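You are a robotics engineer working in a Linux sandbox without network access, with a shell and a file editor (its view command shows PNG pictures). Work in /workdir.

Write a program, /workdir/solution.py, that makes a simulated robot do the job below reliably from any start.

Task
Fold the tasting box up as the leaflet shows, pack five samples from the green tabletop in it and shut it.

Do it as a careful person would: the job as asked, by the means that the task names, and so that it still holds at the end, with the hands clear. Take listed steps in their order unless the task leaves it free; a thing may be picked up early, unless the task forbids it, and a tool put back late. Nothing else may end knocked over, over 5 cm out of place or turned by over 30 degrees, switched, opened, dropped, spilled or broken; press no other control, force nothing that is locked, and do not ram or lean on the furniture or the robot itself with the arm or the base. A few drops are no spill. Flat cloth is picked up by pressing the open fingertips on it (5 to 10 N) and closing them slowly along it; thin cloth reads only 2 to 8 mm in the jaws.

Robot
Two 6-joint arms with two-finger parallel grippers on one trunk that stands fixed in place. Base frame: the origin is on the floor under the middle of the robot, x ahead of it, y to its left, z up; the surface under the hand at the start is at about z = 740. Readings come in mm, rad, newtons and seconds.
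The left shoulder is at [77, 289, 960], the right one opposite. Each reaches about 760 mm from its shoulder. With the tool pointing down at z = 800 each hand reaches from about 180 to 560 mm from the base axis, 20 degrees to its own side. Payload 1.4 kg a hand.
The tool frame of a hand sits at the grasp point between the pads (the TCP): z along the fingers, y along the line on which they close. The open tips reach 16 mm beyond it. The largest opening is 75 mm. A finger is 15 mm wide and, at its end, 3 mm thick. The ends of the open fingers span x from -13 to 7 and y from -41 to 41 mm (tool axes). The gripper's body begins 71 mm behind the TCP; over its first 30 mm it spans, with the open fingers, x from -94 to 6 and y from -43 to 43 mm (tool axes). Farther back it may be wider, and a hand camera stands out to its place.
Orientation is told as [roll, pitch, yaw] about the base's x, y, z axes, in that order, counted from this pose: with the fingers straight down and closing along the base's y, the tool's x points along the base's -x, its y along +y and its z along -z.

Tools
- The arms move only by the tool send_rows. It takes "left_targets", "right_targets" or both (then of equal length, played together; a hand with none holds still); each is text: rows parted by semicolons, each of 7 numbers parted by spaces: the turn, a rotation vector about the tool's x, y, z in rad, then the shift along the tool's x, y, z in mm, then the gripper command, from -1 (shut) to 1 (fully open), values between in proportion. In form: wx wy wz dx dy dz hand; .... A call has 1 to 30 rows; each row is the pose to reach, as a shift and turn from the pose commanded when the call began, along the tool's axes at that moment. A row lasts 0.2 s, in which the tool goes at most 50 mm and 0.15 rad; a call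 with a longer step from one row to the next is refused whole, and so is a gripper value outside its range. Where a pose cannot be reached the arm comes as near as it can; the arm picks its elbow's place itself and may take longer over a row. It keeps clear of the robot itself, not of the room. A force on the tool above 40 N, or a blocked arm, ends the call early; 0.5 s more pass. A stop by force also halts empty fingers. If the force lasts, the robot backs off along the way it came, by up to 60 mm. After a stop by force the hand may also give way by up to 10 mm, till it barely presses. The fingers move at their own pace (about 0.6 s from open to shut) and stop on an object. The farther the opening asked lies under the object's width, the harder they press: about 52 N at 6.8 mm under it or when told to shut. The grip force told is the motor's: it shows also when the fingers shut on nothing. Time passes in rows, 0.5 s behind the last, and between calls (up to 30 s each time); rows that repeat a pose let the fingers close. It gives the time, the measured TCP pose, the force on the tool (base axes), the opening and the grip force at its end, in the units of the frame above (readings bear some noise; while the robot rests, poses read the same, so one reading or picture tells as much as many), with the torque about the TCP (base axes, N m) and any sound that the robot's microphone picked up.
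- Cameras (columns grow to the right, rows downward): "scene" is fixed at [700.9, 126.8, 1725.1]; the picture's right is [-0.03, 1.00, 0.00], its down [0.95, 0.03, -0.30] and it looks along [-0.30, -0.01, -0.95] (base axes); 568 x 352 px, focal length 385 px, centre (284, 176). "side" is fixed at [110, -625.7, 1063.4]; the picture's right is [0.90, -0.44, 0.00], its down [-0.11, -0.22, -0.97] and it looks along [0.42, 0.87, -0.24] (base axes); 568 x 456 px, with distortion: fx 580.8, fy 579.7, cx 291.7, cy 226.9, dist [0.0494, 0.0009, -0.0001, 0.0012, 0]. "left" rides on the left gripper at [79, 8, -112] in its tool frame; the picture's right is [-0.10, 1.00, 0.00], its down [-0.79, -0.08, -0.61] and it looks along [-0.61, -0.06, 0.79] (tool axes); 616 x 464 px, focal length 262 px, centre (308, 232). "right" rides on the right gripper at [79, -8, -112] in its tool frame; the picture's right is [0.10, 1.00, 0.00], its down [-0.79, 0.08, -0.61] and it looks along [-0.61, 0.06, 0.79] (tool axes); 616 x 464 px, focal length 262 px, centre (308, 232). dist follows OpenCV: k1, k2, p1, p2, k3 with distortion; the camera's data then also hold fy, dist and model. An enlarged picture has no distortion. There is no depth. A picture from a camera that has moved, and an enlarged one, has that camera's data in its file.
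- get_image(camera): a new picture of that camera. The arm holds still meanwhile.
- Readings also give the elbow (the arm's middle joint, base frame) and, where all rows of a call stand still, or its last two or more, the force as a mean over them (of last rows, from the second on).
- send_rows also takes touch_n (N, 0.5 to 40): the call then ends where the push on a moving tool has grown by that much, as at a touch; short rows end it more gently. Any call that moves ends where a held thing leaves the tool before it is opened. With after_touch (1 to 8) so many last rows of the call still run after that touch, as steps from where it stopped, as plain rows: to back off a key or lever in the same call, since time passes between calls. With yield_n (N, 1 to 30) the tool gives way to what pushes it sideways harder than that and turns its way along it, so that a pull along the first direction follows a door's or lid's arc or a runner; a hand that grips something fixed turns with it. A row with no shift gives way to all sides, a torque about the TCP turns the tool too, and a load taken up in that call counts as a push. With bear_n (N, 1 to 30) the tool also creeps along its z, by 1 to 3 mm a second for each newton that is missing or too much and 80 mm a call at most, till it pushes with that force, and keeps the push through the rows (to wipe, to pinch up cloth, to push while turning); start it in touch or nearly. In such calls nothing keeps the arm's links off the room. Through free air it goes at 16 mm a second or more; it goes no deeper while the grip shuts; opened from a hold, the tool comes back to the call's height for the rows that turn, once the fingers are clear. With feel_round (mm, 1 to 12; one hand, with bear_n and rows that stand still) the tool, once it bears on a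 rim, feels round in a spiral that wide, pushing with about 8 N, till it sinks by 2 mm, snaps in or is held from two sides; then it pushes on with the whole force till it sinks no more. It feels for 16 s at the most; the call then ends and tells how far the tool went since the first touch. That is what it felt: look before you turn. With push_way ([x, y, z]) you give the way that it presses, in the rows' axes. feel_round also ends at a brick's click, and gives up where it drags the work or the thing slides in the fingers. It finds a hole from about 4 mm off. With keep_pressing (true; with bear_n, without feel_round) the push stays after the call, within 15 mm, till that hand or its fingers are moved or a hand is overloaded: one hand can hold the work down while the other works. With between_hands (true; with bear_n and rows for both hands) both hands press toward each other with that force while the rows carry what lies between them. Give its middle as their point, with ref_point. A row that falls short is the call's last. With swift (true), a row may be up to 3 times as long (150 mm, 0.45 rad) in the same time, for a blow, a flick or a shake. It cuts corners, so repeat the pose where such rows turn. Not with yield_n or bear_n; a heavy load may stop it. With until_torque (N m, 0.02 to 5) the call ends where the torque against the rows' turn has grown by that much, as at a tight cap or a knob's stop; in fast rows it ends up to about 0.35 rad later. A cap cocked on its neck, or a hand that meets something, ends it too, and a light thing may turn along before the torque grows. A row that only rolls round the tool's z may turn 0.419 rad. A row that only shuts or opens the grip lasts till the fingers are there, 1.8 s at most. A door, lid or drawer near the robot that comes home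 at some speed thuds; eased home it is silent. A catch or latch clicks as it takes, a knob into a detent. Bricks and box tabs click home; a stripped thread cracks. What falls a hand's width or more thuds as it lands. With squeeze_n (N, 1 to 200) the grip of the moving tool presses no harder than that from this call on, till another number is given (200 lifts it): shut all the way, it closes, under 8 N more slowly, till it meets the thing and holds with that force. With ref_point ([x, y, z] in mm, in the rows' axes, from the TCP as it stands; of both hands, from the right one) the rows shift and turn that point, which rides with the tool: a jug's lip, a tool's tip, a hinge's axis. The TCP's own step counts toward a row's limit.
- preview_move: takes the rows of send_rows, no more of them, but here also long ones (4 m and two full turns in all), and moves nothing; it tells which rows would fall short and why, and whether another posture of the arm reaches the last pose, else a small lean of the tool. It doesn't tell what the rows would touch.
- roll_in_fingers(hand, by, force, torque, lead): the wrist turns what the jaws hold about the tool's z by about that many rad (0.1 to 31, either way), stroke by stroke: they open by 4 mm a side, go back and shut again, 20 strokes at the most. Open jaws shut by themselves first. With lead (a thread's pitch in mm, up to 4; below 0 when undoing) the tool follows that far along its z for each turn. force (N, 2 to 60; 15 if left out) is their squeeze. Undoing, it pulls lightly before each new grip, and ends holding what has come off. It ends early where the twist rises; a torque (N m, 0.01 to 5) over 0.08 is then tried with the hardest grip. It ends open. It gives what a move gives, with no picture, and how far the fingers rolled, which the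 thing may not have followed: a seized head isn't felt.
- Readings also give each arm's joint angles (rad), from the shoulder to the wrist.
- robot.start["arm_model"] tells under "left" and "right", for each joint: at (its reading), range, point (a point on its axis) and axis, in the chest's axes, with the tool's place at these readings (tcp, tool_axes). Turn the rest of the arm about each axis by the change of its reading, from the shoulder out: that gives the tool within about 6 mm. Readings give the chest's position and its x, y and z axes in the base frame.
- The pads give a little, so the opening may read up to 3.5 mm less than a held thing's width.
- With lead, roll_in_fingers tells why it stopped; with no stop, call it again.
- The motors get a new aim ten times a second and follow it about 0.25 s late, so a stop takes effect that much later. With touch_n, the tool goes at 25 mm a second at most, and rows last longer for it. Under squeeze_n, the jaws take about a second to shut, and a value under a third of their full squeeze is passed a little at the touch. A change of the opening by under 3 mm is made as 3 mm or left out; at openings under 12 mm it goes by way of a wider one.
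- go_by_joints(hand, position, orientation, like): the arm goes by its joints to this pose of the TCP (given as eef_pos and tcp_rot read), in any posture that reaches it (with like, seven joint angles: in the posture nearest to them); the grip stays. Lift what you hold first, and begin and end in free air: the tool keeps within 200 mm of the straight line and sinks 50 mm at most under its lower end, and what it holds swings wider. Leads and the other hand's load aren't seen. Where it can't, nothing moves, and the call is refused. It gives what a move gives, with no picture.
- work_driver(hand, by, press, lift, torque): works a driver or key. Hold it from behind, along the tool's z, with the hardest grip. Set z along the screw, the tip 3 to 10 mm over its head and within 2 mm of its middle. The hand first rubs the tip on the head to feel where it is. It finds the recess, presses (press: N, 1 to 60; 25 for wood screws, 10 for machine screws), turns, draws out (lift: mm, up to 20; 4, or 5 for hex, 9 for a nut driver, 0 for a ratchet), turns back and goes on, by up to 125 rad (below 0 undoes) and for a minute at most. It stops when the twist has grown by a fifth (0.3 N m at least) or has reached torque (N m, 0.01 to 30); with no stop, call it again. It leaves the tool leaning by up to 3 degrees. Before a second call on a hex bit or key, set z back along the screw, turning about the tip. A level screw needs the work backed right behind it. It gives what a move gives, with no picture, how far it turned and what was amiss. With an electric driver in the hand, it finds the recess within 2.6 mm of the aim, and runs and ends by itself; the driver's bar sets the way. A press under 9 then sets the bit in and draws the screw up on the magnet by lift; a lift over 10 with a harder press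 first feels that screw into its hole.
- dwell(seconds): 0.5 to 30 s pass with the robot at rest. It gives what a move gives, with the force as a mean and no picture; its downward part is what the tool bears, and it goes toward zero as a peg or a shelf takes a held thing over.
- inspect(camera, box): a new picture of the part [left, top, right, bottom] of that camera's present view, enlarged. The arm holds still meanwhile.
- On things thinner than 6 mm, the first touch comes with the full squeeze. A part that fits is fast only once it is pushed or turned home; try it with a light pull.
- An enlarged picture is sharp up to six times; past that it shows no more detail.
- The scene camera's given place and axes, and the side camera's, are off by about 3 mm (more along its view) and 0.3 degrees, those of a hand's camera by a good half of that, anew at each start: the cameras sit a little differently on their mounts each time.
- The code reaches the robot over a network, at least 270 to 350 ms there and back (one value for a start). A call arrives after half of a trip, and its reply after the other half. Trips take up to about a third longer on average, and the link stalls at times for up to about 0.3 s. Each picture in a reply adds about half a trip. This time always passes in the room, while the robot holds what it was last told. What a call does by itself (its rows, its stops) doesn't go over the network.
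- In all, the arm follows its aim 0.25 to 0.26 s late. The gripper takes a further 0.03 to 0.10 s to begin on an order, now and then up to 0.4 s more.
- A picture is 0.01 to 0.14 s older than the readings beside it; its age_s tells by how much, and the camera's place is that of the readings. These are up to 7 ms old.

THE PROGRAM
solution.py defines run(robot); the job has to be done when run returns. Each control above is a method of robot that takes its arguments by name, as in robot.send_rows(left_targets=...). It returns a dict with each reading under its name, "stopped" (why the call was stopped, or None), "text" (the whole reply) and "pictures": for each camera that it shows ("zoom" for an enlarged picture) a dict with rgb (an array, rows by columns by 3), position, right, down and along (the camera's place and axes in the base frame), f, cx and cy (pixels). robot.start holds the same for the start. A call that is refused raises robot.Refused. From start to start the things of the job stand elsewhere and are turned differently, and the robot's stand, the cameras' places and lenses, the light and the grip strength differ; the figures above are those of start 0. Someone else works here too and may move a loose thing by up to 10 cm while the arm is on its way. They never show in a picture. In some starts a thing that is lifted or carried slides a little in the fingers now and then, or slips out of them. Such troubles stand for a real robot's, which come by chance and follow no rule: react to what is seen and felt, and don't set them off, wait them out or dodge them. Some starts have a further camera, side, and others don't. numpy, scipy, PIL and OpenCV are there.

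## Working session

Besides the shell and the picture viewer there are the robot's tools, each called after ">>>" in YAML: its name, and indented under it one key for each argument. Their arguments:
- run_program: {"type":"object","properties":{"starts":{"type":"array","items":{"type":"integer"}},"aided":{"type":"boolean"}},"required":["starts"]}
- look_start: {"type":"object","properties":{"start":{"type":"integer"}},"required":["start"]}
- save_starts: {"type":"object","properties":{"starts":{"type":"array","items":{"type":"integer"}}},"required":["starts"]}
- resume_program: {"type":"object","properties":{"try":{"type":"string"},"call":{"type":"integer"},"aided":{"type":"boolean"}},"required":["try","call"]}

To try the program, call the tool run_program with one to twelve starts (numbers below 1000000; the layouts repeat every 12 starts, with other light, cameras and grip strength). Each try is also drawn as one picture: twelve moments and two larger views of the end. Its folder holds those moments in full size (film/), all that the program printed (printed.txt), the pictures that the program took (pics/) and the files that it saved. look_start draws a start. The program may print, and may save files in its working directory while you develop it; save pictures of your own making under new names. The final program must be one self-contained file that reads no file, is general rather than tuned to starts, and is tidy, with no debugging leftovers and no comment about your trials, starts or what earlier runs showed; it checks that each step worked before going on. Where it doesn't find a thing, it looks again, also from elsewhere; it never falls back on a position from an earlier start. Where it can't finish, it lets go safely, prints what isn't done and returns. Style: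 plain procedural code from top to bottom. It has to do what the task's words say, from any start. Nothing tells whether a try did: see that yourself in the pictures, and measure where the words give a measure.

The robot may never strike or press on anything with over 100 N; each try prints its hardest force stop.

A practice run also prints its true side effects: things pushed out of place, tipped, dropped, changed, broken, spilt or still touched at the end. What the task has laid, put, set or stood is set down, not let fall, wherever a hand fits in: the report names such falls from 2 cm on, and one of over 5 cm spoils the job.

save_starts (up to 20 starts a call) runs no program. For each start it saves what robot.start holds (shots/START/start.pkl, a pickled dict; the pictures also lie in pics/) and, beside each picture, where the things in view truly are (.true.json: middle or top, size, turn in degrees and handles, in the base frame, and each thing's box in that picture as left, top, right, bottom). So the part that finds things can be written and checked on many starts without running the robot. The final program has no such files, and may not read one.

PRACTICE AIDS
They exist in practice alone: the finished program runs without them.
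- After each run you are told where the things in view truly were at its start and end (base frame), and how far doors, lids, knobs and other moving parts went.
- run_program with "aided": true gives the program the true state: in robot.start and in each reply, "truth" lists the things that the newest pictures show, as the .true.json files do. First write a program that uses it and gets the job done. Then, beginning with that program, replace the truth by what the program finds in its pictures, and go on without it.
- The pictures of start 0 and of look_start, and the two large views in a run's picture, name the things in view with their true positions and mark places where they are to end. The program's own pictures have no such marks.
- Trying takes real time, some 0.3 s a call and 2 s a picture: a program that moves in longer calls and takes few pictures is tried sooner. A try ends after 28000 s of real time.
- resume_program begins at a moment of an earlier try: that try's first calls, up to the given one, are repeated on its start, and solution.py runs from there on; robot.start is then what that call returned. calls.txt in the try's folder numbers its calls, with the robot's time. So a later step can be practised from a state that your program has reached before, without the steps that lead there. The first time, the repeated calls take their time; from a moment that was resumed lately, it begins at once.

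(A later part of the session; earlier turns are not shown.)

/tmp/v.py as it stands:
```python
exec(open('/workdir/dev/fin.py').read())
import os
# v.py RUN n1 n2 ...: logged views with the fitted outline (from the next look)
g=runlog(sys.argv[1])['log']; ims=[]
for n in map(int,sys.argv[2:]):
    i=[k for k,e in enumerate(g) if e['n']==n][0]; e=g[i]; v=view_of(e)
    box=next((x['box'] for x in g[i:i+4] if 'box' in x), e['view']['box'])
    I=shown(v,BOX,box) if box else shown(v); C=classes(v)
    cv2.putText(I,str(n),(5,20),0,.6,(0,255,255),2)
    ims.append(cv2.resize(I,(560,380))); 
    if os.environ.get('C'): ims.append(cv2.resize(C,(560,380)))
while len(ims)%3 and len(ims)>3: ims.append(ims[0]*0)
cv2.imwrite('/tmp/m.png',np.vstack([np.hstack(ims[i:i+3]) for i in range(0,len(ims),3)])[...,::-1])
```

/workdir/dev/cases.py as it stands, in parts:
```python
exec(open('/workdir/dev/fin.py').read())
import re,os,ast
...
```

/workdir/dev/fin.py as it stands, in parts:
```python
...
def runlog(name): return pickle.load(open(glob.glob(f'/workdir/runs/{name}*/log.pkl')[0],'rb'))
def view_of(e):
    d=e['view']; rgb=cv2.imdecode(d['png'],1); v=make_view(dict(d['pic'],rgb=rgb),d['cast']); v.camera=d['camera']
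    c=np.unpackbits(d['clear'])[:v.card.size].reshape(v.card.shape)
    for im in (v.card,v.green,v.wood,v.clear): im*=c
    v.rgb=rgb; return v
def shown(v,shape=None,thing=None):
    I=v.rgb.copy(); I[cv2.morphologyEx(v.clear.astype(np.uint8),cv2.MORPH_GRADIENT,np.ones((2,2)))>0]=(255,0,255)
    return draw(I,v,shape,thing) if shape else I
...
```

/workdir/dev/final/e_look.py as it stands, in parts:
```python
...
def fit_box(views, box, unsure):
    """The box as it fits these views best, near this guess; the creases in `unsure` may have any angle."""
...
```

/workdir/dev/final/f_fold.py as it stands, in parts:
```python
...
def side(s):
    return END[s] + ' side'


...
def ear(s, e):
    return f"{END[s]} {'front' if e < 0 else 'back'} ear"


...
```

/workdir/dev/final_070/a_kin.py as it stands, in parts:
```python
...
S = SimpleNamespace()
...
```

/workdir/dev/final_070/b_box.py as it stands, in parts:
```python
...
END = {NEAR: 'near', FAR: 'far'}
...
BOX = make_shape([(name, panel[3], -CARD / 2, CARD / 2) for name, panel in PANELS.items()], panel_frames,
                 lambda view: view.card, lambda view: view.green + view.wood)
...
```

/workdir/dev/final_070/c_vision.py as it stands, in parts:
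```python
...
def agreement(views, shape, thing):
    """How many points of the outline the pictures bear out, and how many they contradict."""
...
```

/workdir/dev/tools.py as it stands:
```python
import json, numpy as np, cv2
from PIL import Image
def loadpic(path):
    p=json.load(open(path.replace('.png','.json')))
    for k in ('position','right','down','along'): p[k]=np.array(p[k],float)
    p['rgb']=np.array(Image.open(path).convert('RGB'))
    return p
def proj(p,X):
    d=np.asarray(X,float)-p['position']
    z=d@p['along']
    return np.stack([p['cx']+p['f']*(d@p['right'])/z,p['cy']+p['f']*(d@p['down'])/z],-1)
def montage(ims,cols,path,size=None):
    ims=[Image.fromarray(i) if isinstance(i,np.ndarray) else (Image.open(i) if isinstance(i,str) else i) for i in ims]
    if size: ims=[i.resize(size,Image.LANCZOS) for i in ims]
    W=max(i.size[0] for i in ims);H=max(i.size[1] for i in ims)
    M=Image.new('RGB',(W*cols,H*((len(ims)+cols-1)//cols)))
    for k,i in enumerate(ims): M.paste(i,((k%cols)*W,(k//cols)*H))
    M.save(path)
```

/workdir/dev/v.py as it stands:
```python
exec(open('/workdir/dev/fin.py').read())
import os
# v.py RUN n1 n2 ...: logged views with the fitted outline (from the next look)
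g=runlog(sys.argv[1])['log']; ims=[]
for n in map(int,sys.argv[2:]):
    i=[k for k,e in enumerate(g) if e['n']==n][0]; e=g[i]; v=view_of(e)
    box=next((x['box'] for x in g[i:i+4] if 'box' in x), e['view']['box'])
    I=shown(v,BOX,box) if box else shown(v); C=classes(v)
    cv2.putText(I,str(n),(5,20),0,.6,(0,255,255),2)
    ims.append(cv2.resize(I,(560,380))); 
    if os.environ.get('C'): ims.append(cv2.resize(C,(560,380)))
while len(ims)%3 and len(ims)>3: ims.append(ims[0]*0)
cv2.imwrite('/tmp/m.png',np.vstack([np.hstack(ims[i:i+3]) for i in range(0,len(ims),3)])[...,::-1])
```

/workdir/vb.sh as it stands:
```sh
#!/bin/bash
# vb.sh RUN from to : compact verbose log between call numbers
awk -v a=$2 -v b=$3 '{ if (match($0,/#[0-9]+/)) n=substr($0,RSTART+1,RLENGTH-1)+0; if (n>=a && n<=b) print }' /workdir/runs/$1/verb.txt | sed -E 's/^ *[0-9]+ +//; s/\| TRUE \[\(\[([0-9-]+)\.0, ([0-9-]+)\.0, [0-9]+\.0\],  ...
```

```bash
cd /workdir && cat dev/final/b_box.py && sed -n 100,214p dev/final/c_vision.py
```

```text
# ---------------------------------------------------------------- the box and the samples

CARD = 3.0
NEAR, FAR = -1, 1
END = {NEAR: 'near', FAR: 'far'}
SIDE_U, SIDE_HEIGHT, EAR_V, WALL_V, LID_V, FLAP_V = 96.5, 51.0, 73.3, 76.5, 127.7, 270.2


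def mirrored(points):
    return points + [(-u, v) for u, v in points[::-1]]


def make_panels():
    """name: (parent, a point of the crease, the crease's axis, outline), in the flat blank."""
    panels = {
        'floor': (None, None, None, mirrored([(96.5, -76.5), (96.5, 76.5)])),
        'front': ('floor', -WALL_V * Y, -X, mirrored([(96.5, -76.5), (97.6, -82), (97.6, -127.5)])),
        'top': ('front', -127.5 * Y, -X, mirrored([(93.6, -127.5), (93.6, -134.3)])),
        'inner': ('top', -134.3 * Y, -X, mirrored([(93.5, -134.3), (90.7, -182.5), (70.5, -182.5), (68.8, -185.4),
                                                   (37.2, -185.4), (35.5, -182.5)])),
        'back': ('floor', WALL_V * Y, X, mirrored([(96.3, 76.5), (96.3, 127.7)])),
        'lid': ('back', LID_V * Y, X, mirrored([(92.2, 127.7), (92.2, 270.2)])),
        'flap': ('lid', FLAP_V * Y, X, mirrored([(86.8, 270.2), (75.3, 312.4)])),
    }
    side = np.array([(96.5, -73.3), (147.3, -73.3), (147.3, 73.3), (96.5, 73.3)])
    ear = np.array([(99.5, 73.3), (145.3, 73.3), (145.3, 112.5), (135.2, 131.8), (99.5, 131.8)])
    wing = np.array([(92.2, 134), (100.5, 135.5), (109, 141), (117.5, 151), (126, 164), (134.6, 180.7),
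                     (134.6, 246.7), (92.2, 263)])
    for s, end in END.items():
        panels[end + ' side'] = ('floor', s * SIDE_U * X, -s * Y, side * (s, 1))
        panels[end + ' front ear'] = (end + ' side', -EAR_V * Y, -X, ear * (s, -1))
        panels[end + ' back ear'] = (end + ' side', EAR_V * Y, X, ear * (s, 1))
        panels[end + ' wing'] = ('lid', s * 92.2 * X, -s * Y, wing * (s, 1))
    return panels


PANELS = make_panels()
CREASES = list(PANELS)[1:]
PLACE = ('x', 'y', 'yaw')
FRONT_SHAPES = [dict(zip(('front', 'top', 'inner'), angles)) for angles in (
    (0, 0, 0), (14, 0, 0), (27, 0, 0), (40, 0, 0), (41, 28, 0), (41, 54, 0), (52, 50, 61), (90, 74, 105))]


def frame_of(thing):
    """The frame of a box or sample: a dict of x, y, yaw, and perhaps z, tilt, roll and a tip about the front edge."""
    turn = rot(Z, np.radians(thing['yaw'])) @ rot(X, np.radians(thing.get('tilt', 0)))
    turn = turn @ rot(Y, np.radians(thing.get('roll', 0)))
    return pose(turn, (thing['x'], thing['y'], TABLE + thing.get('z', 0))) @ turn_about(-78 * Y, X, thing.get('tip', 0))


def distance(a, b):
    return np.hypot(a['x'] - b['x'], a['y'] - b['y'])


def panel_frames(box):
    """Each panel's frame; the box's dict also holds the creases' angles under the panels' names."""
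    frames = {'floor': frame_of(box) @ shift(0, 0, CARD / 2)}
    for name, (parent, point, axis, _) in PANELS.items():
        if parent:
            frames[name] = frames[parent] @ turn_about(point, axis, box.get(name, 0))
    return frames


def make_shape(plates, frames, is_thing, is_ground):
    """A thing made of plates (part, outline, lowest z, highest z), with points on their edges and inside them."""
    layers, rim, inside = [], [], []
    names = list(dict.fromkeys(plate[0] for plate in plates))
    for name, outline, low, high in plates:
        part, outline = names.index(name), np.array(outline, float)
        following = np.roll(outline, -1, 0)
        edges = [(np.r_[a, z], np.r_[b, z]) for z in (low, high) for a, b in zip(outline, following)]
        layers += [(part, np.c_[outline, [z] * len(outline)]) for z in np.linspace(low, high, 2 + int(high - low) // 2)]
        for a, b in edges:
            length = np.linalg.norm(b - a)
            count = int(length / 5)
            rim += [np.r_[part, a + (b - a) * (k + 0.5) / count, (b - a) / length] for k in range(count)]
        pitch = max(6.0, np.ptp(outline, axis=0).min() / 5)
        grid = [np.arange(a + pitch / 2, b, pitch) for a, b in zip(outline.min(0), outline.max(0))]
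        inside += [(part, u, v, (low + high) / 2) for u in grid[0] for v in grid[1]
                   if cv2.pointPolygonTest(outline.astype(np.float32), (u, v), False) > 0]
    return SimpleNamespace(names=names, frames=frames, layers=layers, rim=np.array(rim), inside=np.array(inside),
                           is_thing=is_thing, is_ground=is_ground)


BOX = make_shape([(name, panel[3], -CARD / 2, CARD / 2) for name, panel in PANELS.items()], panel_frames,
                 lambda view: view.card, lambda view: view.green + view.wood)
# A sample, and what shows of it against card: its sides mirror the card, and its cap has the card's hue.
SAMPLE, FACE = (make_shape([('body', mirrored([(11.5, -19), (11.5, 41)]), low, 21), ('body', mirrored([(6, end), (6, -19)]), 6, 16)],
                           lambda sample: {'body': frame_of(sample)}, lambda view: view.clear - view.green,
                           lambda view: view.green) for low, end in ((1, -42), (18, -27)))


def placed(shape, thing, rows):
    """Points of the shape, given as rows of (part, u, v, z), in the base frame."""
    frames = shape.frames(thing)
    T = np.array([frames[name] for name in shape.names])[rows[:, 0].astype(int)]
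    return np.einsum('nij,nj->ni', T[:, :3, :3], rows[:, 1:4]) + T[:, :3, 3]
    """The shape's rim points that lie on its outline in this view, their pixels and their outward directions."""
    rim = shape.rim
    pixels = project(view, placed(shape, thing, rim))
    along = project(view, placed(shape, thing, rim[:, :4] + np.c_[0 * rim[:, 0], rim[:, 4:]])) - pixels
    length = np.linalg.norm(along, axis=1)
    normals = along[:, ::-1] * (1, -1) / np.maximum(length, 1e-6)[:, None]
    probes = pixels[:, None] + np.array([-4, -1.5, 1.5, 3, 5, -3, -5])[:, None] * normals[:, None]
    covered = values(silhouette(view, shape, thing), (probes + 0.5) * 2 - 0.5) > 0
    plus = covered[:, :2].all(1) & ~covered[:, 2:5].any(1)
    minus = covered[:, 2:4].all(1) & ~covered[:, [1, 5, 6]].any(1)
    in_picture = ((pixels > 6) & (pixels < np.array(view.card.shape[::-1]) - 7)).all(1)
    keep = (plus | minus) & in_picture & (length > 0.1)
    return rim[keep], pixels[keep], (normals * np.where(plus, 1, -1)[:, None])[keep]


def find_edges(view, shape, thing, reach):
    """For points of the outline: where the thing meets the ground, within `reach` pixels across the outline."""
    rim, pixels, normals = outline_points(view, shape, thing)
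    offsets = np.arange(-reach - 4, reach + 4.1, 0.5)
    lines = pixels[:, None] + offsets[:, None] * normals[:, None]
    within = ndimage.uniform_filter1d(values(shape.is_thing(view), lines), 5, axis=1)[:, 2:-14]
    beyond = ndimage.uniform_filter1d(values(shape.is_ground(view), lines), 5, axis=1)[:, 14:-2]
    score = within * beyond * (1 - 0.3 * np.abs(offsets[8:-8]) / reach)
    score = ndimage.gaussian_filter1d(score, 2, axis=1)
    best, rows = score.argmax(1), np.arange(len(rim))[:, None]
    window = lines[rows, best[:, None] + np.arange(17)]
    colours = np.stack([values(view.colours[..., k], window) for k in (0, 1)], -1)
    inner, outer = colours[:, :3].mean(1, keepdims=True), colours[:, -3:].mean(1, keepdims=True)
    share = np.clip(((colours - outer) * (inner - outer)).sum(2) / (((inner - outer) ** 2).sum(2) + 1e-6), 0, 1)
    edge = offsets[best + 8] + (share.sum(1) - 8.5) / 2
    found = score.max(1, initial=0) > 0.35
    return rim[found], normals[found], (pixels + edge[:, None] * normals)[found]


def refine(views, shape, thing, spread, reaches=(16, 10, 6, 4, 3)):
    """Fits the entries of `thing` named in `spread` (how far each may be off) to its outline. Also their covariance."""
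    names, thing = list(spread), dict(thing)
    prior, weights = np.array([thing.get(name, 0.0) for name in names]), 1 / np.array(list(spread.values())) ** 2
    x = prior.copy()
    for reach in reaches:
        edges = [find_edges(view, shape, thing, reach) for view in views]

        def misses(x):
            guess = {**thing, **dict(zip(names, x))}
            return np.concatenate([((project(view, placed(shape, guess, rim)) - goals) * normals).sum(1)
                                   for view, (rim, normals, goals) in zip(views, edges)])

        miss = misses(x)
        J = np.array([(misses(x + 0.01 * step) - miss) / 0.01 for step in np.eye(len(x))]).T
        change = np.zeros(len(x))
        for scale in np.geomspace(reach, max(0.7, reach / 5), 6):
            w = 0.25 / (1 + ((miss + J @ change) / scale) ** 2) ** 2
            information = J.T @ (w[:, None] * J) + np.diag(weights)
            change = -np.linalg.solve(information, J.T @ (w * miss) + weights * (x - prior))
        x = x + change
        thing.update(zip(names, x.tolist()))
    return thing, np.linalg.inv(information)


def agreement(views, shape, thing):
    """How many points of the outline the pictures bear out, and how many they contradict."""
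    good = bad = 0
    for view in views:
        rim, pixels, normals = outline_points(view, shape, thing)
        own, ground = shape.is_thing(view), shape.is_ground(view)
        across = normals * np.clip(3.5 * view.f / apply(inv(view.camera), placed(shape, thing, rim))[:, 2:], 3.5, 8)
        within, beyond = pixels - across, pixels + across
        good += ((values(own, within) > 0.5) & (values(ground, beyond) > 0.5)).sum()
        hollow = values(ground, within) > 0.5
        if shape is BOX:  # its thin dark gaps look like wood
            hollow = np.maximum(hollow & (values(ground, within - across) > 0.5), 0.4 * (values(view.card, beyond) > 0.5))
        bad += hollow.sum()
    return int(good), int(bad)


def search(views, shape, thing, mm, degrees):
    """The place within that distance and turn at which the thing covers most of its colour and least of the ground."""
    evidence = [ndimage.uniform_filter(1.4 * shape.is_thing(view) - shape.is_ground(view) - 0.4 * view.clear, 5)
                for view in views]
    thing = dict(thing)
    while True:
        count = int(np.clip(mm / 12, 4, 20))
        grid = np.stack(np.meshgrid(*[np.linspace(-mm, mm, 2 * count + 1)] * 2, [0]), -1).reshape(-1, 3)
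        best = []
        for yaw in thing['yaw'] + np.linspace(-degrees, degrees, 2 * int(np.clip(degrees / 6, 3, 30)) + 1):
            points = placed(shape, {**thing, 'yaw': yaw}, shape.inside)[None] + grid[:, None]
            score = sum(values(e, project(view, points)).sum(1) for view, e in zip(views, evidence))
            score -= np.linalg.norm(grid, axis=1) / 50 + abs(yaw - thing['yaw']) / 20
            best.append((score.max(), yaw, *grid[score.argmax()]))
        _, thing['yaw'], dx, dy, _ = max(best)
        thing['x'] += dx
        thing['y'] += dy
        if mm < 25:
            return thing
        mm, degrees = 20, 6


def scan(views, box, name):
    """The angle of this crease (for the front wall, of its three creases) at which the box fits the pictures best."""
    def card(view):
        if name not in ('back', 'lid'):
            return view.card
        typical = np.average(view.brightness, weights=view.card + 1e-6)  # the robot's dark foot has the card's hue
        return 1.15 * view.card * ramp(view.brightness / typical, 0.3, 0.45) - 0.15 * view.clear

    evidence = [cv2.resize(card(view) - view.green - view.wood, None, fx=0.5, fy=0.5, interpolation=cv2.INTER_AREA)
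                for view in views]

    def score(angles):
        masks = [silhouette(view, BOX, {**box, **angles}, 0.5) for view in views]
        covered = sum((e[:len(m), :m.shape[1]] * m).sum() for e, m in zip(evidence, masks))
        return covered - abs(angles[name] - box.get(name, 0)) / 2

    shapes = [shape for shape in FRONT_SHAPES if (shape['inner'] > 30) == (box['inner'] > 30)]
    return max(shapes if name == 'front' else [{name: angle} for angle in range(0, 101, 5)], key=score)
```

```bash
cd /workdir && python3 dev/v.py 074_start225 345 347 348 355 358 343; for s in 224 226 227 228 229 230 231 232 233 234 235; do n=$(grep -oE "==== #[0-9]+ pack_samples" runs/074_start$s/verb.txt | grep -oE "[0-9]+"); W=200 ./vb.sh 074_start$s $((n-9)) $((n+2)) | grep -E "look l|pinch|fold_panel|look moved" | sed -E 's/(ns|fs|nfe|ffe|nbe|fbe|front|top|inner)=[0-9]+ //g' | tr '\n' '|'; echo; done
```

```text
#331 look l moved 1: back=40 lid=-4 flap=-5 nw=81 fw=91 x=423 y=76 yaw=1 |#334 pinch l[52 240 125] e[-1 -1 0] F[4 5 -1] w2.2 N55 |#335 fold_panel l[55 225 139] e[3 4 12] F[-7 7 2] w2.2 N55 |#338 look moved 1: back=38 lid=-4 flap=49 nw=85 fw=91 x=424 y=76 yaw=-0 |#341 look moved 6: back=39 lid=-4 flap=54 nw=91 fw=91 x=426 y=82 yaw=-0 |
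#303 look l moved 1: back=44 lid=-5 flap=-13 nw=89 fw=89 x=420 y=82 yaw=-1 |#306 pinch l[52 231 131] e[-1 -3 -2] F[6 6 0] w2 N57 |#307 fold_panel l[53 211 140] e[1 -2 4] F[-8 7 1] w2 N57 |#310 look moved 1: back=44 lid=-5 flap=47 nw=89 fw=89 x=421 y=82 yaw=-1 |#313 look moved 2: back=43 lid=-5 flap=48 nw=91 fw=89 x=421 y=83 yaw=-1 |
#302 look l moved 1: back=42 lid=-2 flap=-4 nw=90 fw=90 x=422 y=83 yaw=-1 |#305 pinch l[51 233 135] e[-2 -2 2] F[8 7 1] w2 N56 |#306 fold_panel l[52 219 137] e[0 3 3] F[-6 6 1] w2 N56 |#309 look moved 3: back=40 lid=-2 flap=50 nw=90 fw=91 x=423 y=80 yaw=-1 |#312 look moved 1: back=39 lid=-2 flap=54 nw=90 fw=92 x=422 y=81 yaw=-0 |
#274 look l moved 2: back=44 lid=-1 flap=-3 nw=90 fw=93 x=418 y=79 yaw=-0 |#278 pinch l[51 229 142] e[-1 1 0] F[6 6 1] w2 N52 |#279 fold_panel l[53 208 140] e[0 0 -1] F[-6 6 0] w2 N52 |#282 look moved 2: back=45 lid=-1 flap=44 nw=91 fw=93 x=420 y=81 yaw=-0 |#285 look moved 1: back=41 lid=-1 flap=51 nw=92 fw=94 x=420 y=80 yaw=-0 |
#332 look l moved 0: back=43 lid=-2 flap=-7 nw=95 fw=90 x=420 y=79 yaw=-0 |#335 pinch l[52 230 137] e[-1 -1 -1] F[5 4 -1] w2 N52 |#336 fold_panel l[53 210 141] e[1 -1 3] F[-7 6 1] w2 N52 |#339 look moved 1: back=43 lid=-2 flap=50 nw=95 fw=90 x=421 y=80 yaw=-1 |#342 look moved 1: back=41 lid=-2 flap=50 nw=95 fw=90 x=420 y=80 yaw=-0 |
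#351 look l moved 0: back=39 lid=-2 flap=-8 nw=91 fw=90 x=415 y=81 yaw=-0 |#353 pinch l[50 240 124] e[-2 0 -2] F[0 0 0] w2.2 N54 |#354 fold_panel l[54 217 129] e[2 -3 1] F[-7 5 1] w2.2 N54 |#357 look moved 2: back=39 lid=-2 flap=51 nw=91 fw=90 x=416 y=84 yaw=-1 |#360 look moved 0: back=39 lid=-2 flap=53 nw=91 fw=90 x=416 y=83 yaw=-1 |
#340 look l moved 1: back=39 flap=-11 nw=90 fw=89 x=421 y=93 yaw=-1 |#342 pinch l[51 238 128] e[-1 0 -1] F[5 6 0] w2 N57 |#343 fold_panel l[51 218 129] e[-1 1 -3] F[-6 5 1] w2 N56 |#346 look moved 2: back=38 flap=51 nw=91 fw=89 x=423 y=94 yaw=-0 |#349 look moved 0: back=38 flap=52 nw=91 fw=89 x=423 y=94 yaw=-0 |
#295 look l moved 0: back=44 lid=-3 flap=-2 nw=90 fw=92 x=421 y=86 yaw=-0 |#297 pinch l[51 229 138] e[-2 -1 -1] F[6 5 0] w2.1 N52 |#298 fold_panel l[52 213 137] e[0 2 -1] F[-6 6 1] w2.1 N52 |#301 look moved 2: back=42 lid=-3 flap=50 nw=90 fw=93 x=422 y=88 yaw=-1 |#304 look moved 2: back=42 lid=-3 flap=51 nw=90 fw=94 x=420 y=87 yaw=-0 |
#287 look l moved 0: back=42 lid=9 flap=1 nw=90 fw=92 x=419 y=80 yaw=-1 |#289 pinch l[52 213 154] e[-1 1 -2] F[-3 0 2] w2 N52 |#290 fold_panel l[53 195 151] e[1 2 -1] F[-6 7 1] w2 N52 |#293 look moved 3: back=40 lid=11 flap=50 nw=90 fw=92 x=422 y=82 yaw=-1 |#296 look moved 1: back=38 lid=13 flap=51 nw=91 fw=92 x=421 y=83 yaw=-1 |
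#344 look l moved 1: back=43 lid=1 flap=-7 nw=86 fw=93 x=420 y=105 yaw=-0 |#347 pinch l[51 223 142] e[-1 -3 -1] F[1 3 1] w2.1 N53 |#348 fold_panel l[53 206 143] e[1 -1 1] F[-6 6 1] w2.1 N53 |#351 look moved 3: back=43 lid=1 flap=50 nw=86 fw=92 x=422 y=104 yaw=-0 |#354 look moved 1: back=38 lid=1 flap=55 nw=86 fw=93 x=423 y=103 yaw=0 |
#307 look l moved 0: back=40 lid=-1 flap=-3 nw=95 fw=89 x=420 y=77 yaw=-1 |#310 pinch l[52 236 132] e[0 0 0] F[5 4 1] w2.1 N60 |#311 fold_panel l[54 220 134] e[2 4 2] F[-6 7 2] w2.1 N60 |#314 look moved 1: back=38 lid=-1 flap=53 nw=95 fw=90 x=420 y=77 yaw=-1 |#317 look moved 0: back=38 lid=-1 flap=51 nw=96 fw=91 x=420 y=77 yaw=-0 |
```

View /tmp/m.png

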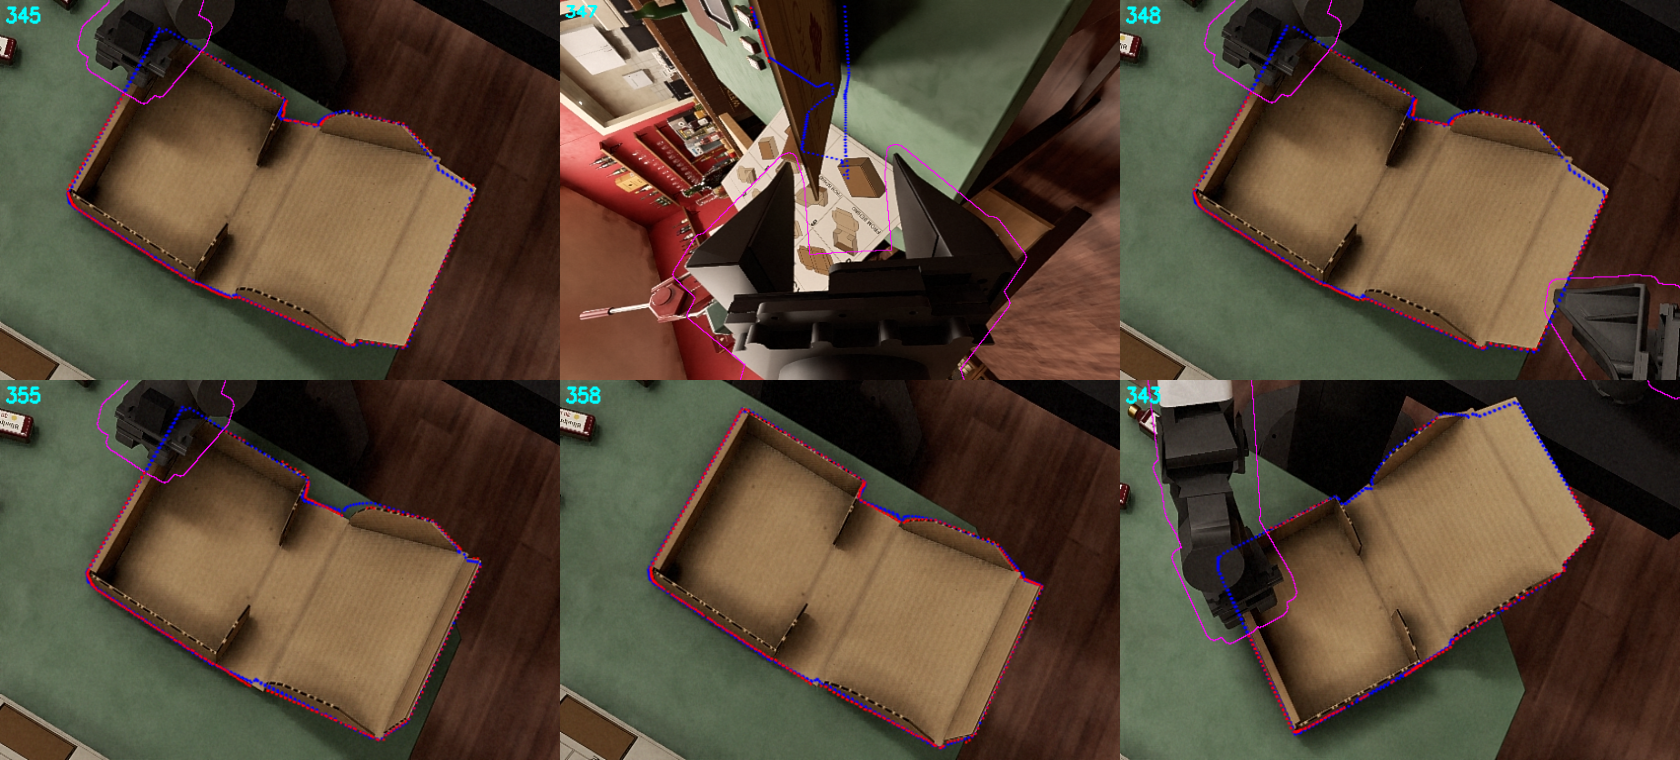

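```bash
cd /workdir && cat > dev/vv.py <<'EOF'
exec(open('/workdir/dev/fin.py').read())
import os
ims=[]
for a in sys.argv[1:]:
    run,n=a.split(':'); n=int(n)
    g=runlog(run)['log']
    i=[k for k,e in enumerate(g) if e['n']==n][0]; e=g[i]; v=view_of(e)
    box=next((x['box'] for x in g[i:i+4] if 'box' in x), e['view']['box'])
    I=shown(v,BOX,box) if box else shown(v)
    cv2.putText(I,a[-7:],(5,20),0,.6,(0,255,255),2)
    ims.append(cv2.resize(I,(420,316)))
while len(ims)%4: ims.append(ims[0]*0)
cv2.imwrite('/tmp/m.png',np.vstack([np.hstack(ims[i:i+4]) for i in range(0,len(ims),4)])[...,::-1])
EOF
python3 dev/vv.py 074_start224:330 074_start225:347 074_start226:302 074_start227:301 074_start228:273 074_start229:331 074_start230:350 074_start231:339 074_start232:294 074_start233:286 074_start234:343 074_start235:306; grep -A1 "cal left" runs/074_start225/verb.txt | cut -c1-400
```

```text
  90 cal left True 13 [1.9 9.9 1.6 3.5 2.3 1.5 4.9 2.  1.5 3.2 1.  2.6 1.6]
  90     [ -0.8  -8.    5.8  29.7 -22.4  -5.3  -0.    1.4   0.9   6.5  20.1   0.   -4.9  -1.4   1.3  -1.7   0.   -0.9  -2.5 -16.6   0.7   9.5  -0.1  -4.5  -1.4  -0.2   0.2  -0.5   1.    5.1]
```

View /tmp/m.png

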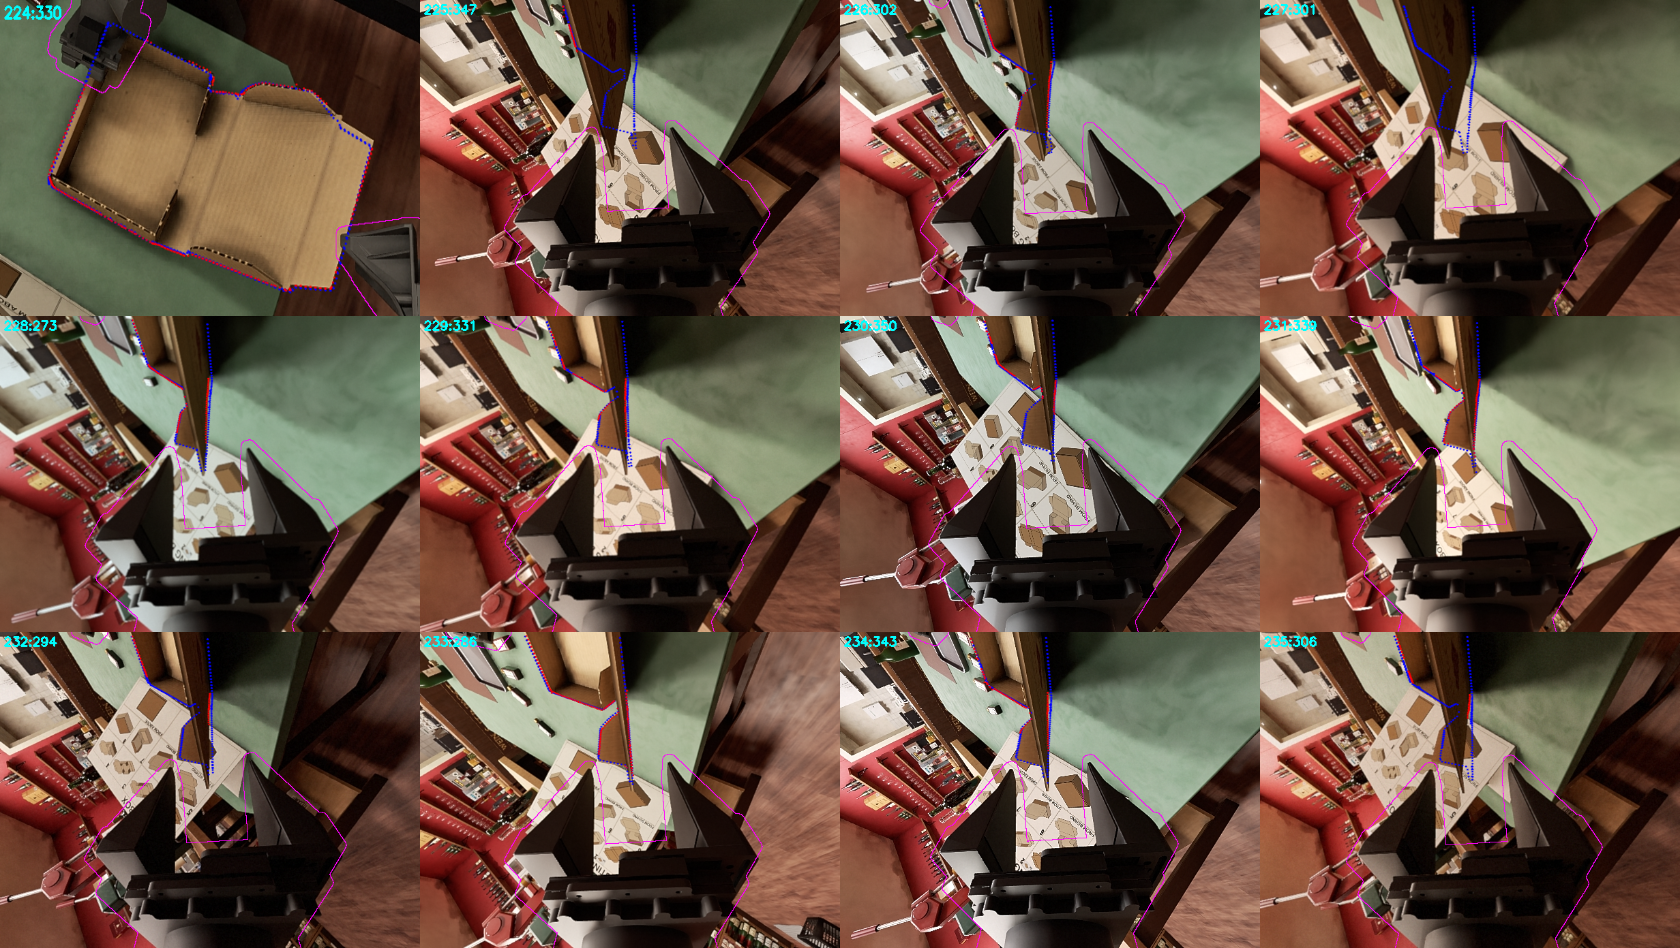

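```bash
cd /workdir && cat dev/fin.py | head -60 && cat > dev/t_ms.py <<'EOF'
exec(open('/workdir/dev/fin.py').read())
import glob,os
ims=[]
S.locked={'front': 90, 'top': 83, 'inner': 97, **{name: 90 for s in END for name in (side(s), ear(s, -1))}}
for run in ['074_start%d'%s for s in range(224,236)]:
    R_=runlog(run); g=R_['log']; sn={c['tag']:c['n'] for c in R_['snap']}
    for i,e in enumerate(g):
        if sn['raise_back_wall']<e['n']<sn['pack_samples'] and 'view' in e and e['view']['cam']==L:
            views=[view_of(e),view_of(g[i+1])]; box=e['view']['box']; S.doubt=()
            out=[]
            for d in (0,4,8,-4):
                b=fit_box(views,{**box,'back':box['back']+d},())
                a=agreement(views[:1],BOX,b); a2=agreement(views[1:],BOX,b)
                out.append('%3.0f/%3.0f/%3.0f t%2.0f %3d-%2d %3d-%2d'%(b['back'],b['lid'],b['flap'],b['tip'],*a,*a2))
            print(run[-3:],e['n'],' | '.join(out))
EOF
python3 dev/t_ms.py
```

```text
# loads the final program's pieces into the caller's namespace, plus offline helpers
import glob,pickle,json,sys,time
for f in sorted(glob.glob('/workdir/dev/final/[a-z]_*.py')): exec(compile(open(f).read(),f,'exec'))
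exec(open('/workdir/dev/tools.py').read())
np.set_printoptions(precision=2,suppress=True,linewidth=200)
def shot(n):
    s=pickle.load(open(f'/workdir/shots/{n}/start.pkl','rb'))
    tr=[x for f in glob.glob(f'/workdir/shots/{n}/pics/*.true.json') for x in (lambda j:j if isinstance(j,list) else j.get('things',j))(json.load(open(f)))]
    b=[x for x in tr if x['name']=='tasting box'][0]
    return s,dict(x=b['centre'][0],y=b['centre'][1],yaw=b['yaw']),sorted({(*x['centre'][:2],x['yaw']) for x in tr if x['name']=='sample'})
def draw(rgb,view,shape,thing,k=1):
    I=cv2.resize(rgb,None,fx=k,fy=k,interpolation=cv2.INTER_CUBIC)
    for p in outline_points(view,shape,thing)[1]: cv2.circle(I,tuple(int(round(((c+.5)*k-.5)*8)) for c in p),6,(0,0,255),-1,cv2.LINE_AA,3)
    for p in find_edges(view,shape,thing,3)[2]: cv2.circle(I,tuple(int(round(((c+.5)*k-.5)*8)) for c in p),5,(255,0,0),-1,cv2.LINE_AA,3)
    return I
def classes(v): return (np.dstack([v.card,v.green+v.card*.8,v.wood]).clip(0,1)*255).astype(np.uint8)
def runlog(name): return pickle.load(open(glob.glob(f'/workdir/runs/{name}*/log.pkl')[0],'rb'))
def view_of(e):
    d=e['view']; rgb=cv2.imdecode(d['png'],1); v=make_view(dict(d['pic'],rgb=rgb),d['cast']); v.camera=d['camera']
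    c=np.unpackbits(d['clear'])[:v.card.size].reshape(v.card.shape)
    for im in (v.card,v.green,v.wood,v.clear): im*=c
    v.rgb=rgb; return v
def shown(v,shape=None,thing=None):
    I=v.rgb.copy(); I[cv2.morphologyEx(v.clear.astype(np.uint8),cv2.MORPH_GRADIENT,np.ones((2,2)))>0]=(255,0,255)
    return draw(I,v,shape,thing) if shape else I
def start_view(n,cam='scene'):
    s,b,sm=shot(n); begin(SimpleNamespace(start=s)); note_lenses(s['pictures'])
    v=make_view(s['pictures'][cam],S.lens[cam].cast); v.rgb=s['pictures'][cam]['rgb']
    blank_out(v,[p for h in SIGN for p in robot_parts(h,h==cam)],7)
    return v,dict(dict.fromkeys(CREASES,0.0),**b,tip=0),sm
224 291   3/ -2/  0 t36  41-16 282- 0 |   3/ -2/  0 t36  49-18 287- 0 |   3/ -2/  0 t36  43-19 294- 1 |  -2/ -2/  0 t39  47-14 360- 0
224 304  46/ -4/  0 t17 119- 1 264- 6 |  46/ -4/  0 t17 105- 1 276- 6 |  46/ -4/  0 t17 112- 0 255- 5 |  46/ -4/  0 t17 108- 1 278- 5
224 317  44/ -4/  0 t33  84- 3 322- 0 |  44/ -4/  0 t33  78- 3 337- 0 |  44/ -4/  0 t33  81- 3 338- 0 |  44/ -4/  0 t33  90- 3 382- 0
224 329  41/ -4/ -2 t 0   0-90 237-18 |  41/ -4/ -2 t 0   0-96 240-17 |  50/ -4/ -2 t 0  11-23 213-35 |  41/ -4/ -2 t 0   1-101 243-15
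225 308  -0/ -2/  0 t39  48-14 302- 0 |   1/ -3/  0 t38  47-16 280- 0 |   2/ -3/  0 t38  49-20 299- 0 |  -4/  2/  0 t39  62-43 289- 0
225 321  48/ -5/  0 t12 100- 7 211- 4 |  48/ -5/  0 t12  99- 7 211- 4 |  48/ -5/  0 t12 103- 7 200- 3 |  48/ -5/  0 t12  97- 8 207- 7
225 335  46/ -5/  0 t31  82- 0 283- 0 |  46/ -5/  0 t31  82- 0 283- 0 |  53/ -5/  0 t29  69-20 221-24 |  46/ -5/  0 t31  82- 0 252- 0
225 347  42/ -5/ -3 t 0  37-80 243-14 |  48/ -5/ -3 t 0  40-14 217-26 |  51/ -5/ -3 t 0  29-26 233-34 |  42/ -5/ -3 t 0  35-71 284-15
226 263   1/ -4/  0 t38  92- 4 342- 2 |   1/ -4/  0 t38  93- 4 341- 1 |   1/ -4/  0 t38  92- 4 341- 1 |  -2/ -4/  0 t40  67- 8 345- 3
226 276  47/ -5/  0 t14 130- 2 281- 8 |  47/ -5/  0 t14 133- 3 289- 8 |  47/ -5/  0 t14 122- 3 300- 6 |  47/ -5/  0 t14 129- 2 313- 8
226 290  42/ -5/  0 t34  81- 1 317- 0 |  42/ -5/  0 t34  81- 1 314- 0 |  52/ -5/  0 t33  27-59 296-26 |  42/ -5/  0 t34  81- 1 318- 0
226 302  45/ -5/ -2 t 0 118- 9 209-14 |  44/ -5/ -2 t 0 125-10 206-13 |  45/ -5/ -2 t 0 118-10 208-14 |  45/ -5/ -2 t 0 118- 9 215-14
227 261  -0/ -2/  0 t38  16-19 355- 1 |  -0/ -2/  0 t38  16-20 357- 2 |  -0/ -2/  0 t38  16-20 363- 1 |  -4/ -2/  0 t40  52-16 346- 4
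227 276  45/ -2/  0 t14  90- 6 288- 0 |  45/ -2/  0 t14  90- 6 277- 0 |  45/ -2/  0 t14  90- 6 277- 0 |  45/ -2/  0 t14  90- 6 277- 0
227 289  46/ -2/  0 t27  87- 4 190- 3 |  46/ -2/  0 t27  85- 4 189- 5 |  46/ -2/  0 t27  87- 5 187- 6 |  45/ -2/  0 t27  88- 5 174- 6
227 301  42/ -2/ -4 t 0   0-61 208- 5 |  42/ -2/ -4 t 0   0-63 218- 6 |  47/ -2/ -4 t 0  15- 2 158-34 |  42/ -2/ -4 t 0   0-61 218- 6
228 235   1/ -2/  0 t38 121-36 390- 1 |   1/ -2/  0 t38 122-37 390- 1 |   1/ -2/  0 t38 122-37 390- 1 |  -2/ -2/  0 t40 117-44 400- 2
228 248  45/ -1/  0 t12 119- 3 283- 2 |  45/ -1/  0 t12 118- 3 282- 2 |  45/ -1/  0 t12 119- 3 281- 1 |  45/ -1/  0 t12 118- 3 281- 1
228 261  43/ -1/  0 t29  87- 2 242- 1 |  43/ -1/  0 t29  85- 2 259- 1 |  44/ -1/  0 t28  89- 3 261- 0 |  43/ -1/  0 t29  84- 2 264- 1
228 273  44/ -1/ -2 t 0  97- 4 393- 0 |  44/ -1/ -2 t 0  96- 3 401- 0 |  44/ -1/ -2 t 0  93- 4 376- 0 |  44/ -1/ -2 t 0 100- 4 401- 0
229 292  -1/ -2/  0 t39  45- 3 362- 0 |   0/ -2/  0 t39  43- 3 366- 0 |   0/ -2/  0 t39  43- 3 366- 0 |  -5/ -2/  0 t41  55-19 360- 1
229 306  44/ -2/  0 t13 127- 0 264- 0 |  44/ -2/  0 t13 126- 0 264- 0 |  44/ -2/  0 t12 121- 1 263- 0 |  44/ -2/  0 t13 127- 0 264- 0
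229 319  44/ -2/  0 t28  90- 2 202- 1 |  44/ -2/  0 t28  90- 2 202- 1 |  43/ -2/  0 t28  90- 2 196- 1 |  43/ -2/  0 t28  90- 2 196- 1
229 331  42/ -2/  0 t 0  85-14 183- 1 |  42/ -2/  0 t 0  84-14 187- 1 |  42/ -2/  0 t 0  86-14 180- 1 |  42/ -2/  0 t 0  87-14 181- 1
230 312   1/ -3/  0 t38  27-30 306- 1 |   1/ -3/  0 t38  61-26 306- 2 |   1/ -3/  0 t38  62-27 306- 2 |  -3/ -3/  0 t40  22-27 310- 0
230 325  44/ -2/  0 t16  93- 6 267- 0 |  44/ -2/  0 t16  93- 6 269- 0 |  44/ -2/  0 t16  93- 6 267- 0 |  44/ -2/  0 t16  93- 6 267- 0
230 338  39/ -2/  0 t36 101- 1 275- 0 |  39/ -2/  0 t36 101- 1 277- 0 |  39/ -2/  0 t36 102- 1 275- 0 |  39/ -2/  0 t36 101- 1 275- 0
230 350  39/ -2/ -3 t 0  79- 9 321- 3 |  39/ -2/ -3 t 0  72-11 318- 3 |  39/ -2/ -3 t 0  75-12 328- 3 |  39/ -2/ -3 t 0  76-12 330- 3
231 301  -2/ -0/  0 t39 104- 6 277- 1 |   0/ -0/  0 t38 106-28 272- 1 |   2/ -0/  0 t38  55-76 275- 1 |  -6/ -0/  0 t41  49- 9 293- 1
231 314  43/  0/  0 t13 148- 1 248- 8 |  41/  0/  0 t17  97-60 237- 3 |  41/  0/  0 t17 100-64 248- 3 |  43/  0/  0 t13 148- 1 234- 8
231 327  38/  0/  0 t32  96- 3 278- 0 |  38/  0/  0 t32  96- 3 267- 0 |  41/  0/  0 t32  61-12 230-18 |  38/  0/  0 t32  96- 3 272- 0
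231 339  39/  0/ -6 t 0 107-22 204- 0 |  39/  0/ -6 t 0  97-21 206- 0 |  39/  0/ -6 t 0 108-22 211- 0 |  39/  0/ -6 t 0 100-22 213- 0
232 256   0/ -3/  0 t39  11-17 225- 1 |   1/ -3/  0 t39  10-19 222- 1 |   1/ -3/  0 t39  10-20 223- 1 |  -4/ -3/  0 t42   2-25 230- 5
232 269  45/ -3/  0 t13  54-36 212- 0 |  45/ -3/  0 t13  54-36 212- 0 |  45/ -3/  0 t13  54-36 212- 0 |  45/ -3/  0 t13  54-36 212- 0
232 282  44/ -3/  0 t30  98- 2 171- 2 |  44/ -3/  0 t30  97- 2 173- 3 |  44/ -3/  0 t30  96- 2 173- 3 |  44/ -3/  0 t30  98- 2 174- 3
232 294  43/ -3/ -1 t 0  50-19 198- 1 |  44/ -3/ -1 t 0  49-19 196- 2 |  44/ -3/ -1 t 0  50-18 196- 2 |  43/ -3/ -1 t 0  51-20 199- 1
233 247   1/ -5/  0 t40  52-24 286- 0 |   1/ -5/  0 t40  67-30 284- 0 |   1/ -5/  0 t40  56-28 285- 0 |  -1/ -5/  0 t41 109-14 264- 0
233 260  40/  7/  0 t 8 138- 1 244- 7 |  41/  6/  0 t 8 137- 1 244- 7 |  41/  6/  0 t 8 138- 1 242- 7 |  40/  7/  0 t 8 132- 1 244- 8
233 273  39/ 12/  0 t24  72- 4 227- 1 |  39/ 11/  0 t24  70- 4 230- 1 |  40/ 14/  0 t24  92- 9 190-15 |  39/ 12/  0 t24  75- 5 224- 1
233 286  42/ 10/  1 t 0 188- 0 268- 0 |  42/  9/  1 t 0 182- 0 263- 0 |  42/  9/  1 t 0 181- 0 268- 0 |  42/  9/  1 t 0 176- 0 269- 0
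234 305   3/ -3/  0 t37 106-29 328- 0 |   3/ -3/  0 t37  96-15 336- 0 |   3/ -3/  0 t37  89-15 336- 0 |  -1/ -3/  0 t39  94-44 340- 1
234 318  43/  1/  0 t13 140- 0 252- 0 |  43/  1/  0 t13 141- 0 253- 0 |  43/  1/  0 t13 140- 0 253- 0 |  43/  1/  0 t13 141- 0 255- 0
234 331  40/  1/  0 t30  93- 2 210- 6 |  40/  1/  0 t30  94- 2 209- 6 |  40/  1/  0 t30  93- 2 212- 6 |  40/  1/  0 t30  93- 1 206- 6
234 343  42/  1/ -1 t 0  70-11 304- 5 |  42/  1/ -1 t 0  72-10 301- 3 |  42/  1/ -1 t 0  65-14 291- 6 |  42/  1/ -1 t 0  72-11 302- 5
235 265   1/ -2/  0 t39  21-13 347- 0 |   2/ -2/  0 t38  22-12 342- 0 |   2/ -2/  0 t38  22-13 343- 0 |  -3/ -2/  0 t40  24-19 346- 2
235 279  43/ -1/  0 t12  80- 4 263- 1 |  43/ -1/  0 t12  80- 4 263- 1 |  43/ -1/  0 t12  80- 4 263- 1 |  43/ -1/  0 t12  80- 4 263- 1
235 293  43/ -1/  0 t27  91- 4 172- 2 |  44/ -1/  0 t27  98- 2 159- 7 |  44/ -1/  0 t27  91- 2 154- 7 |  44/ -1/  0 t27  94- 2 153- 7
235 306  40/ -1/ -2 t 0  44-23 201- 2 |  40/ -1/ -2 t 0  44-22 217- 1 |  40/ -1/ -2 t 0  45-23 196- 1 |  40/ -1/ -2 t 0  44-26 184- 2
```

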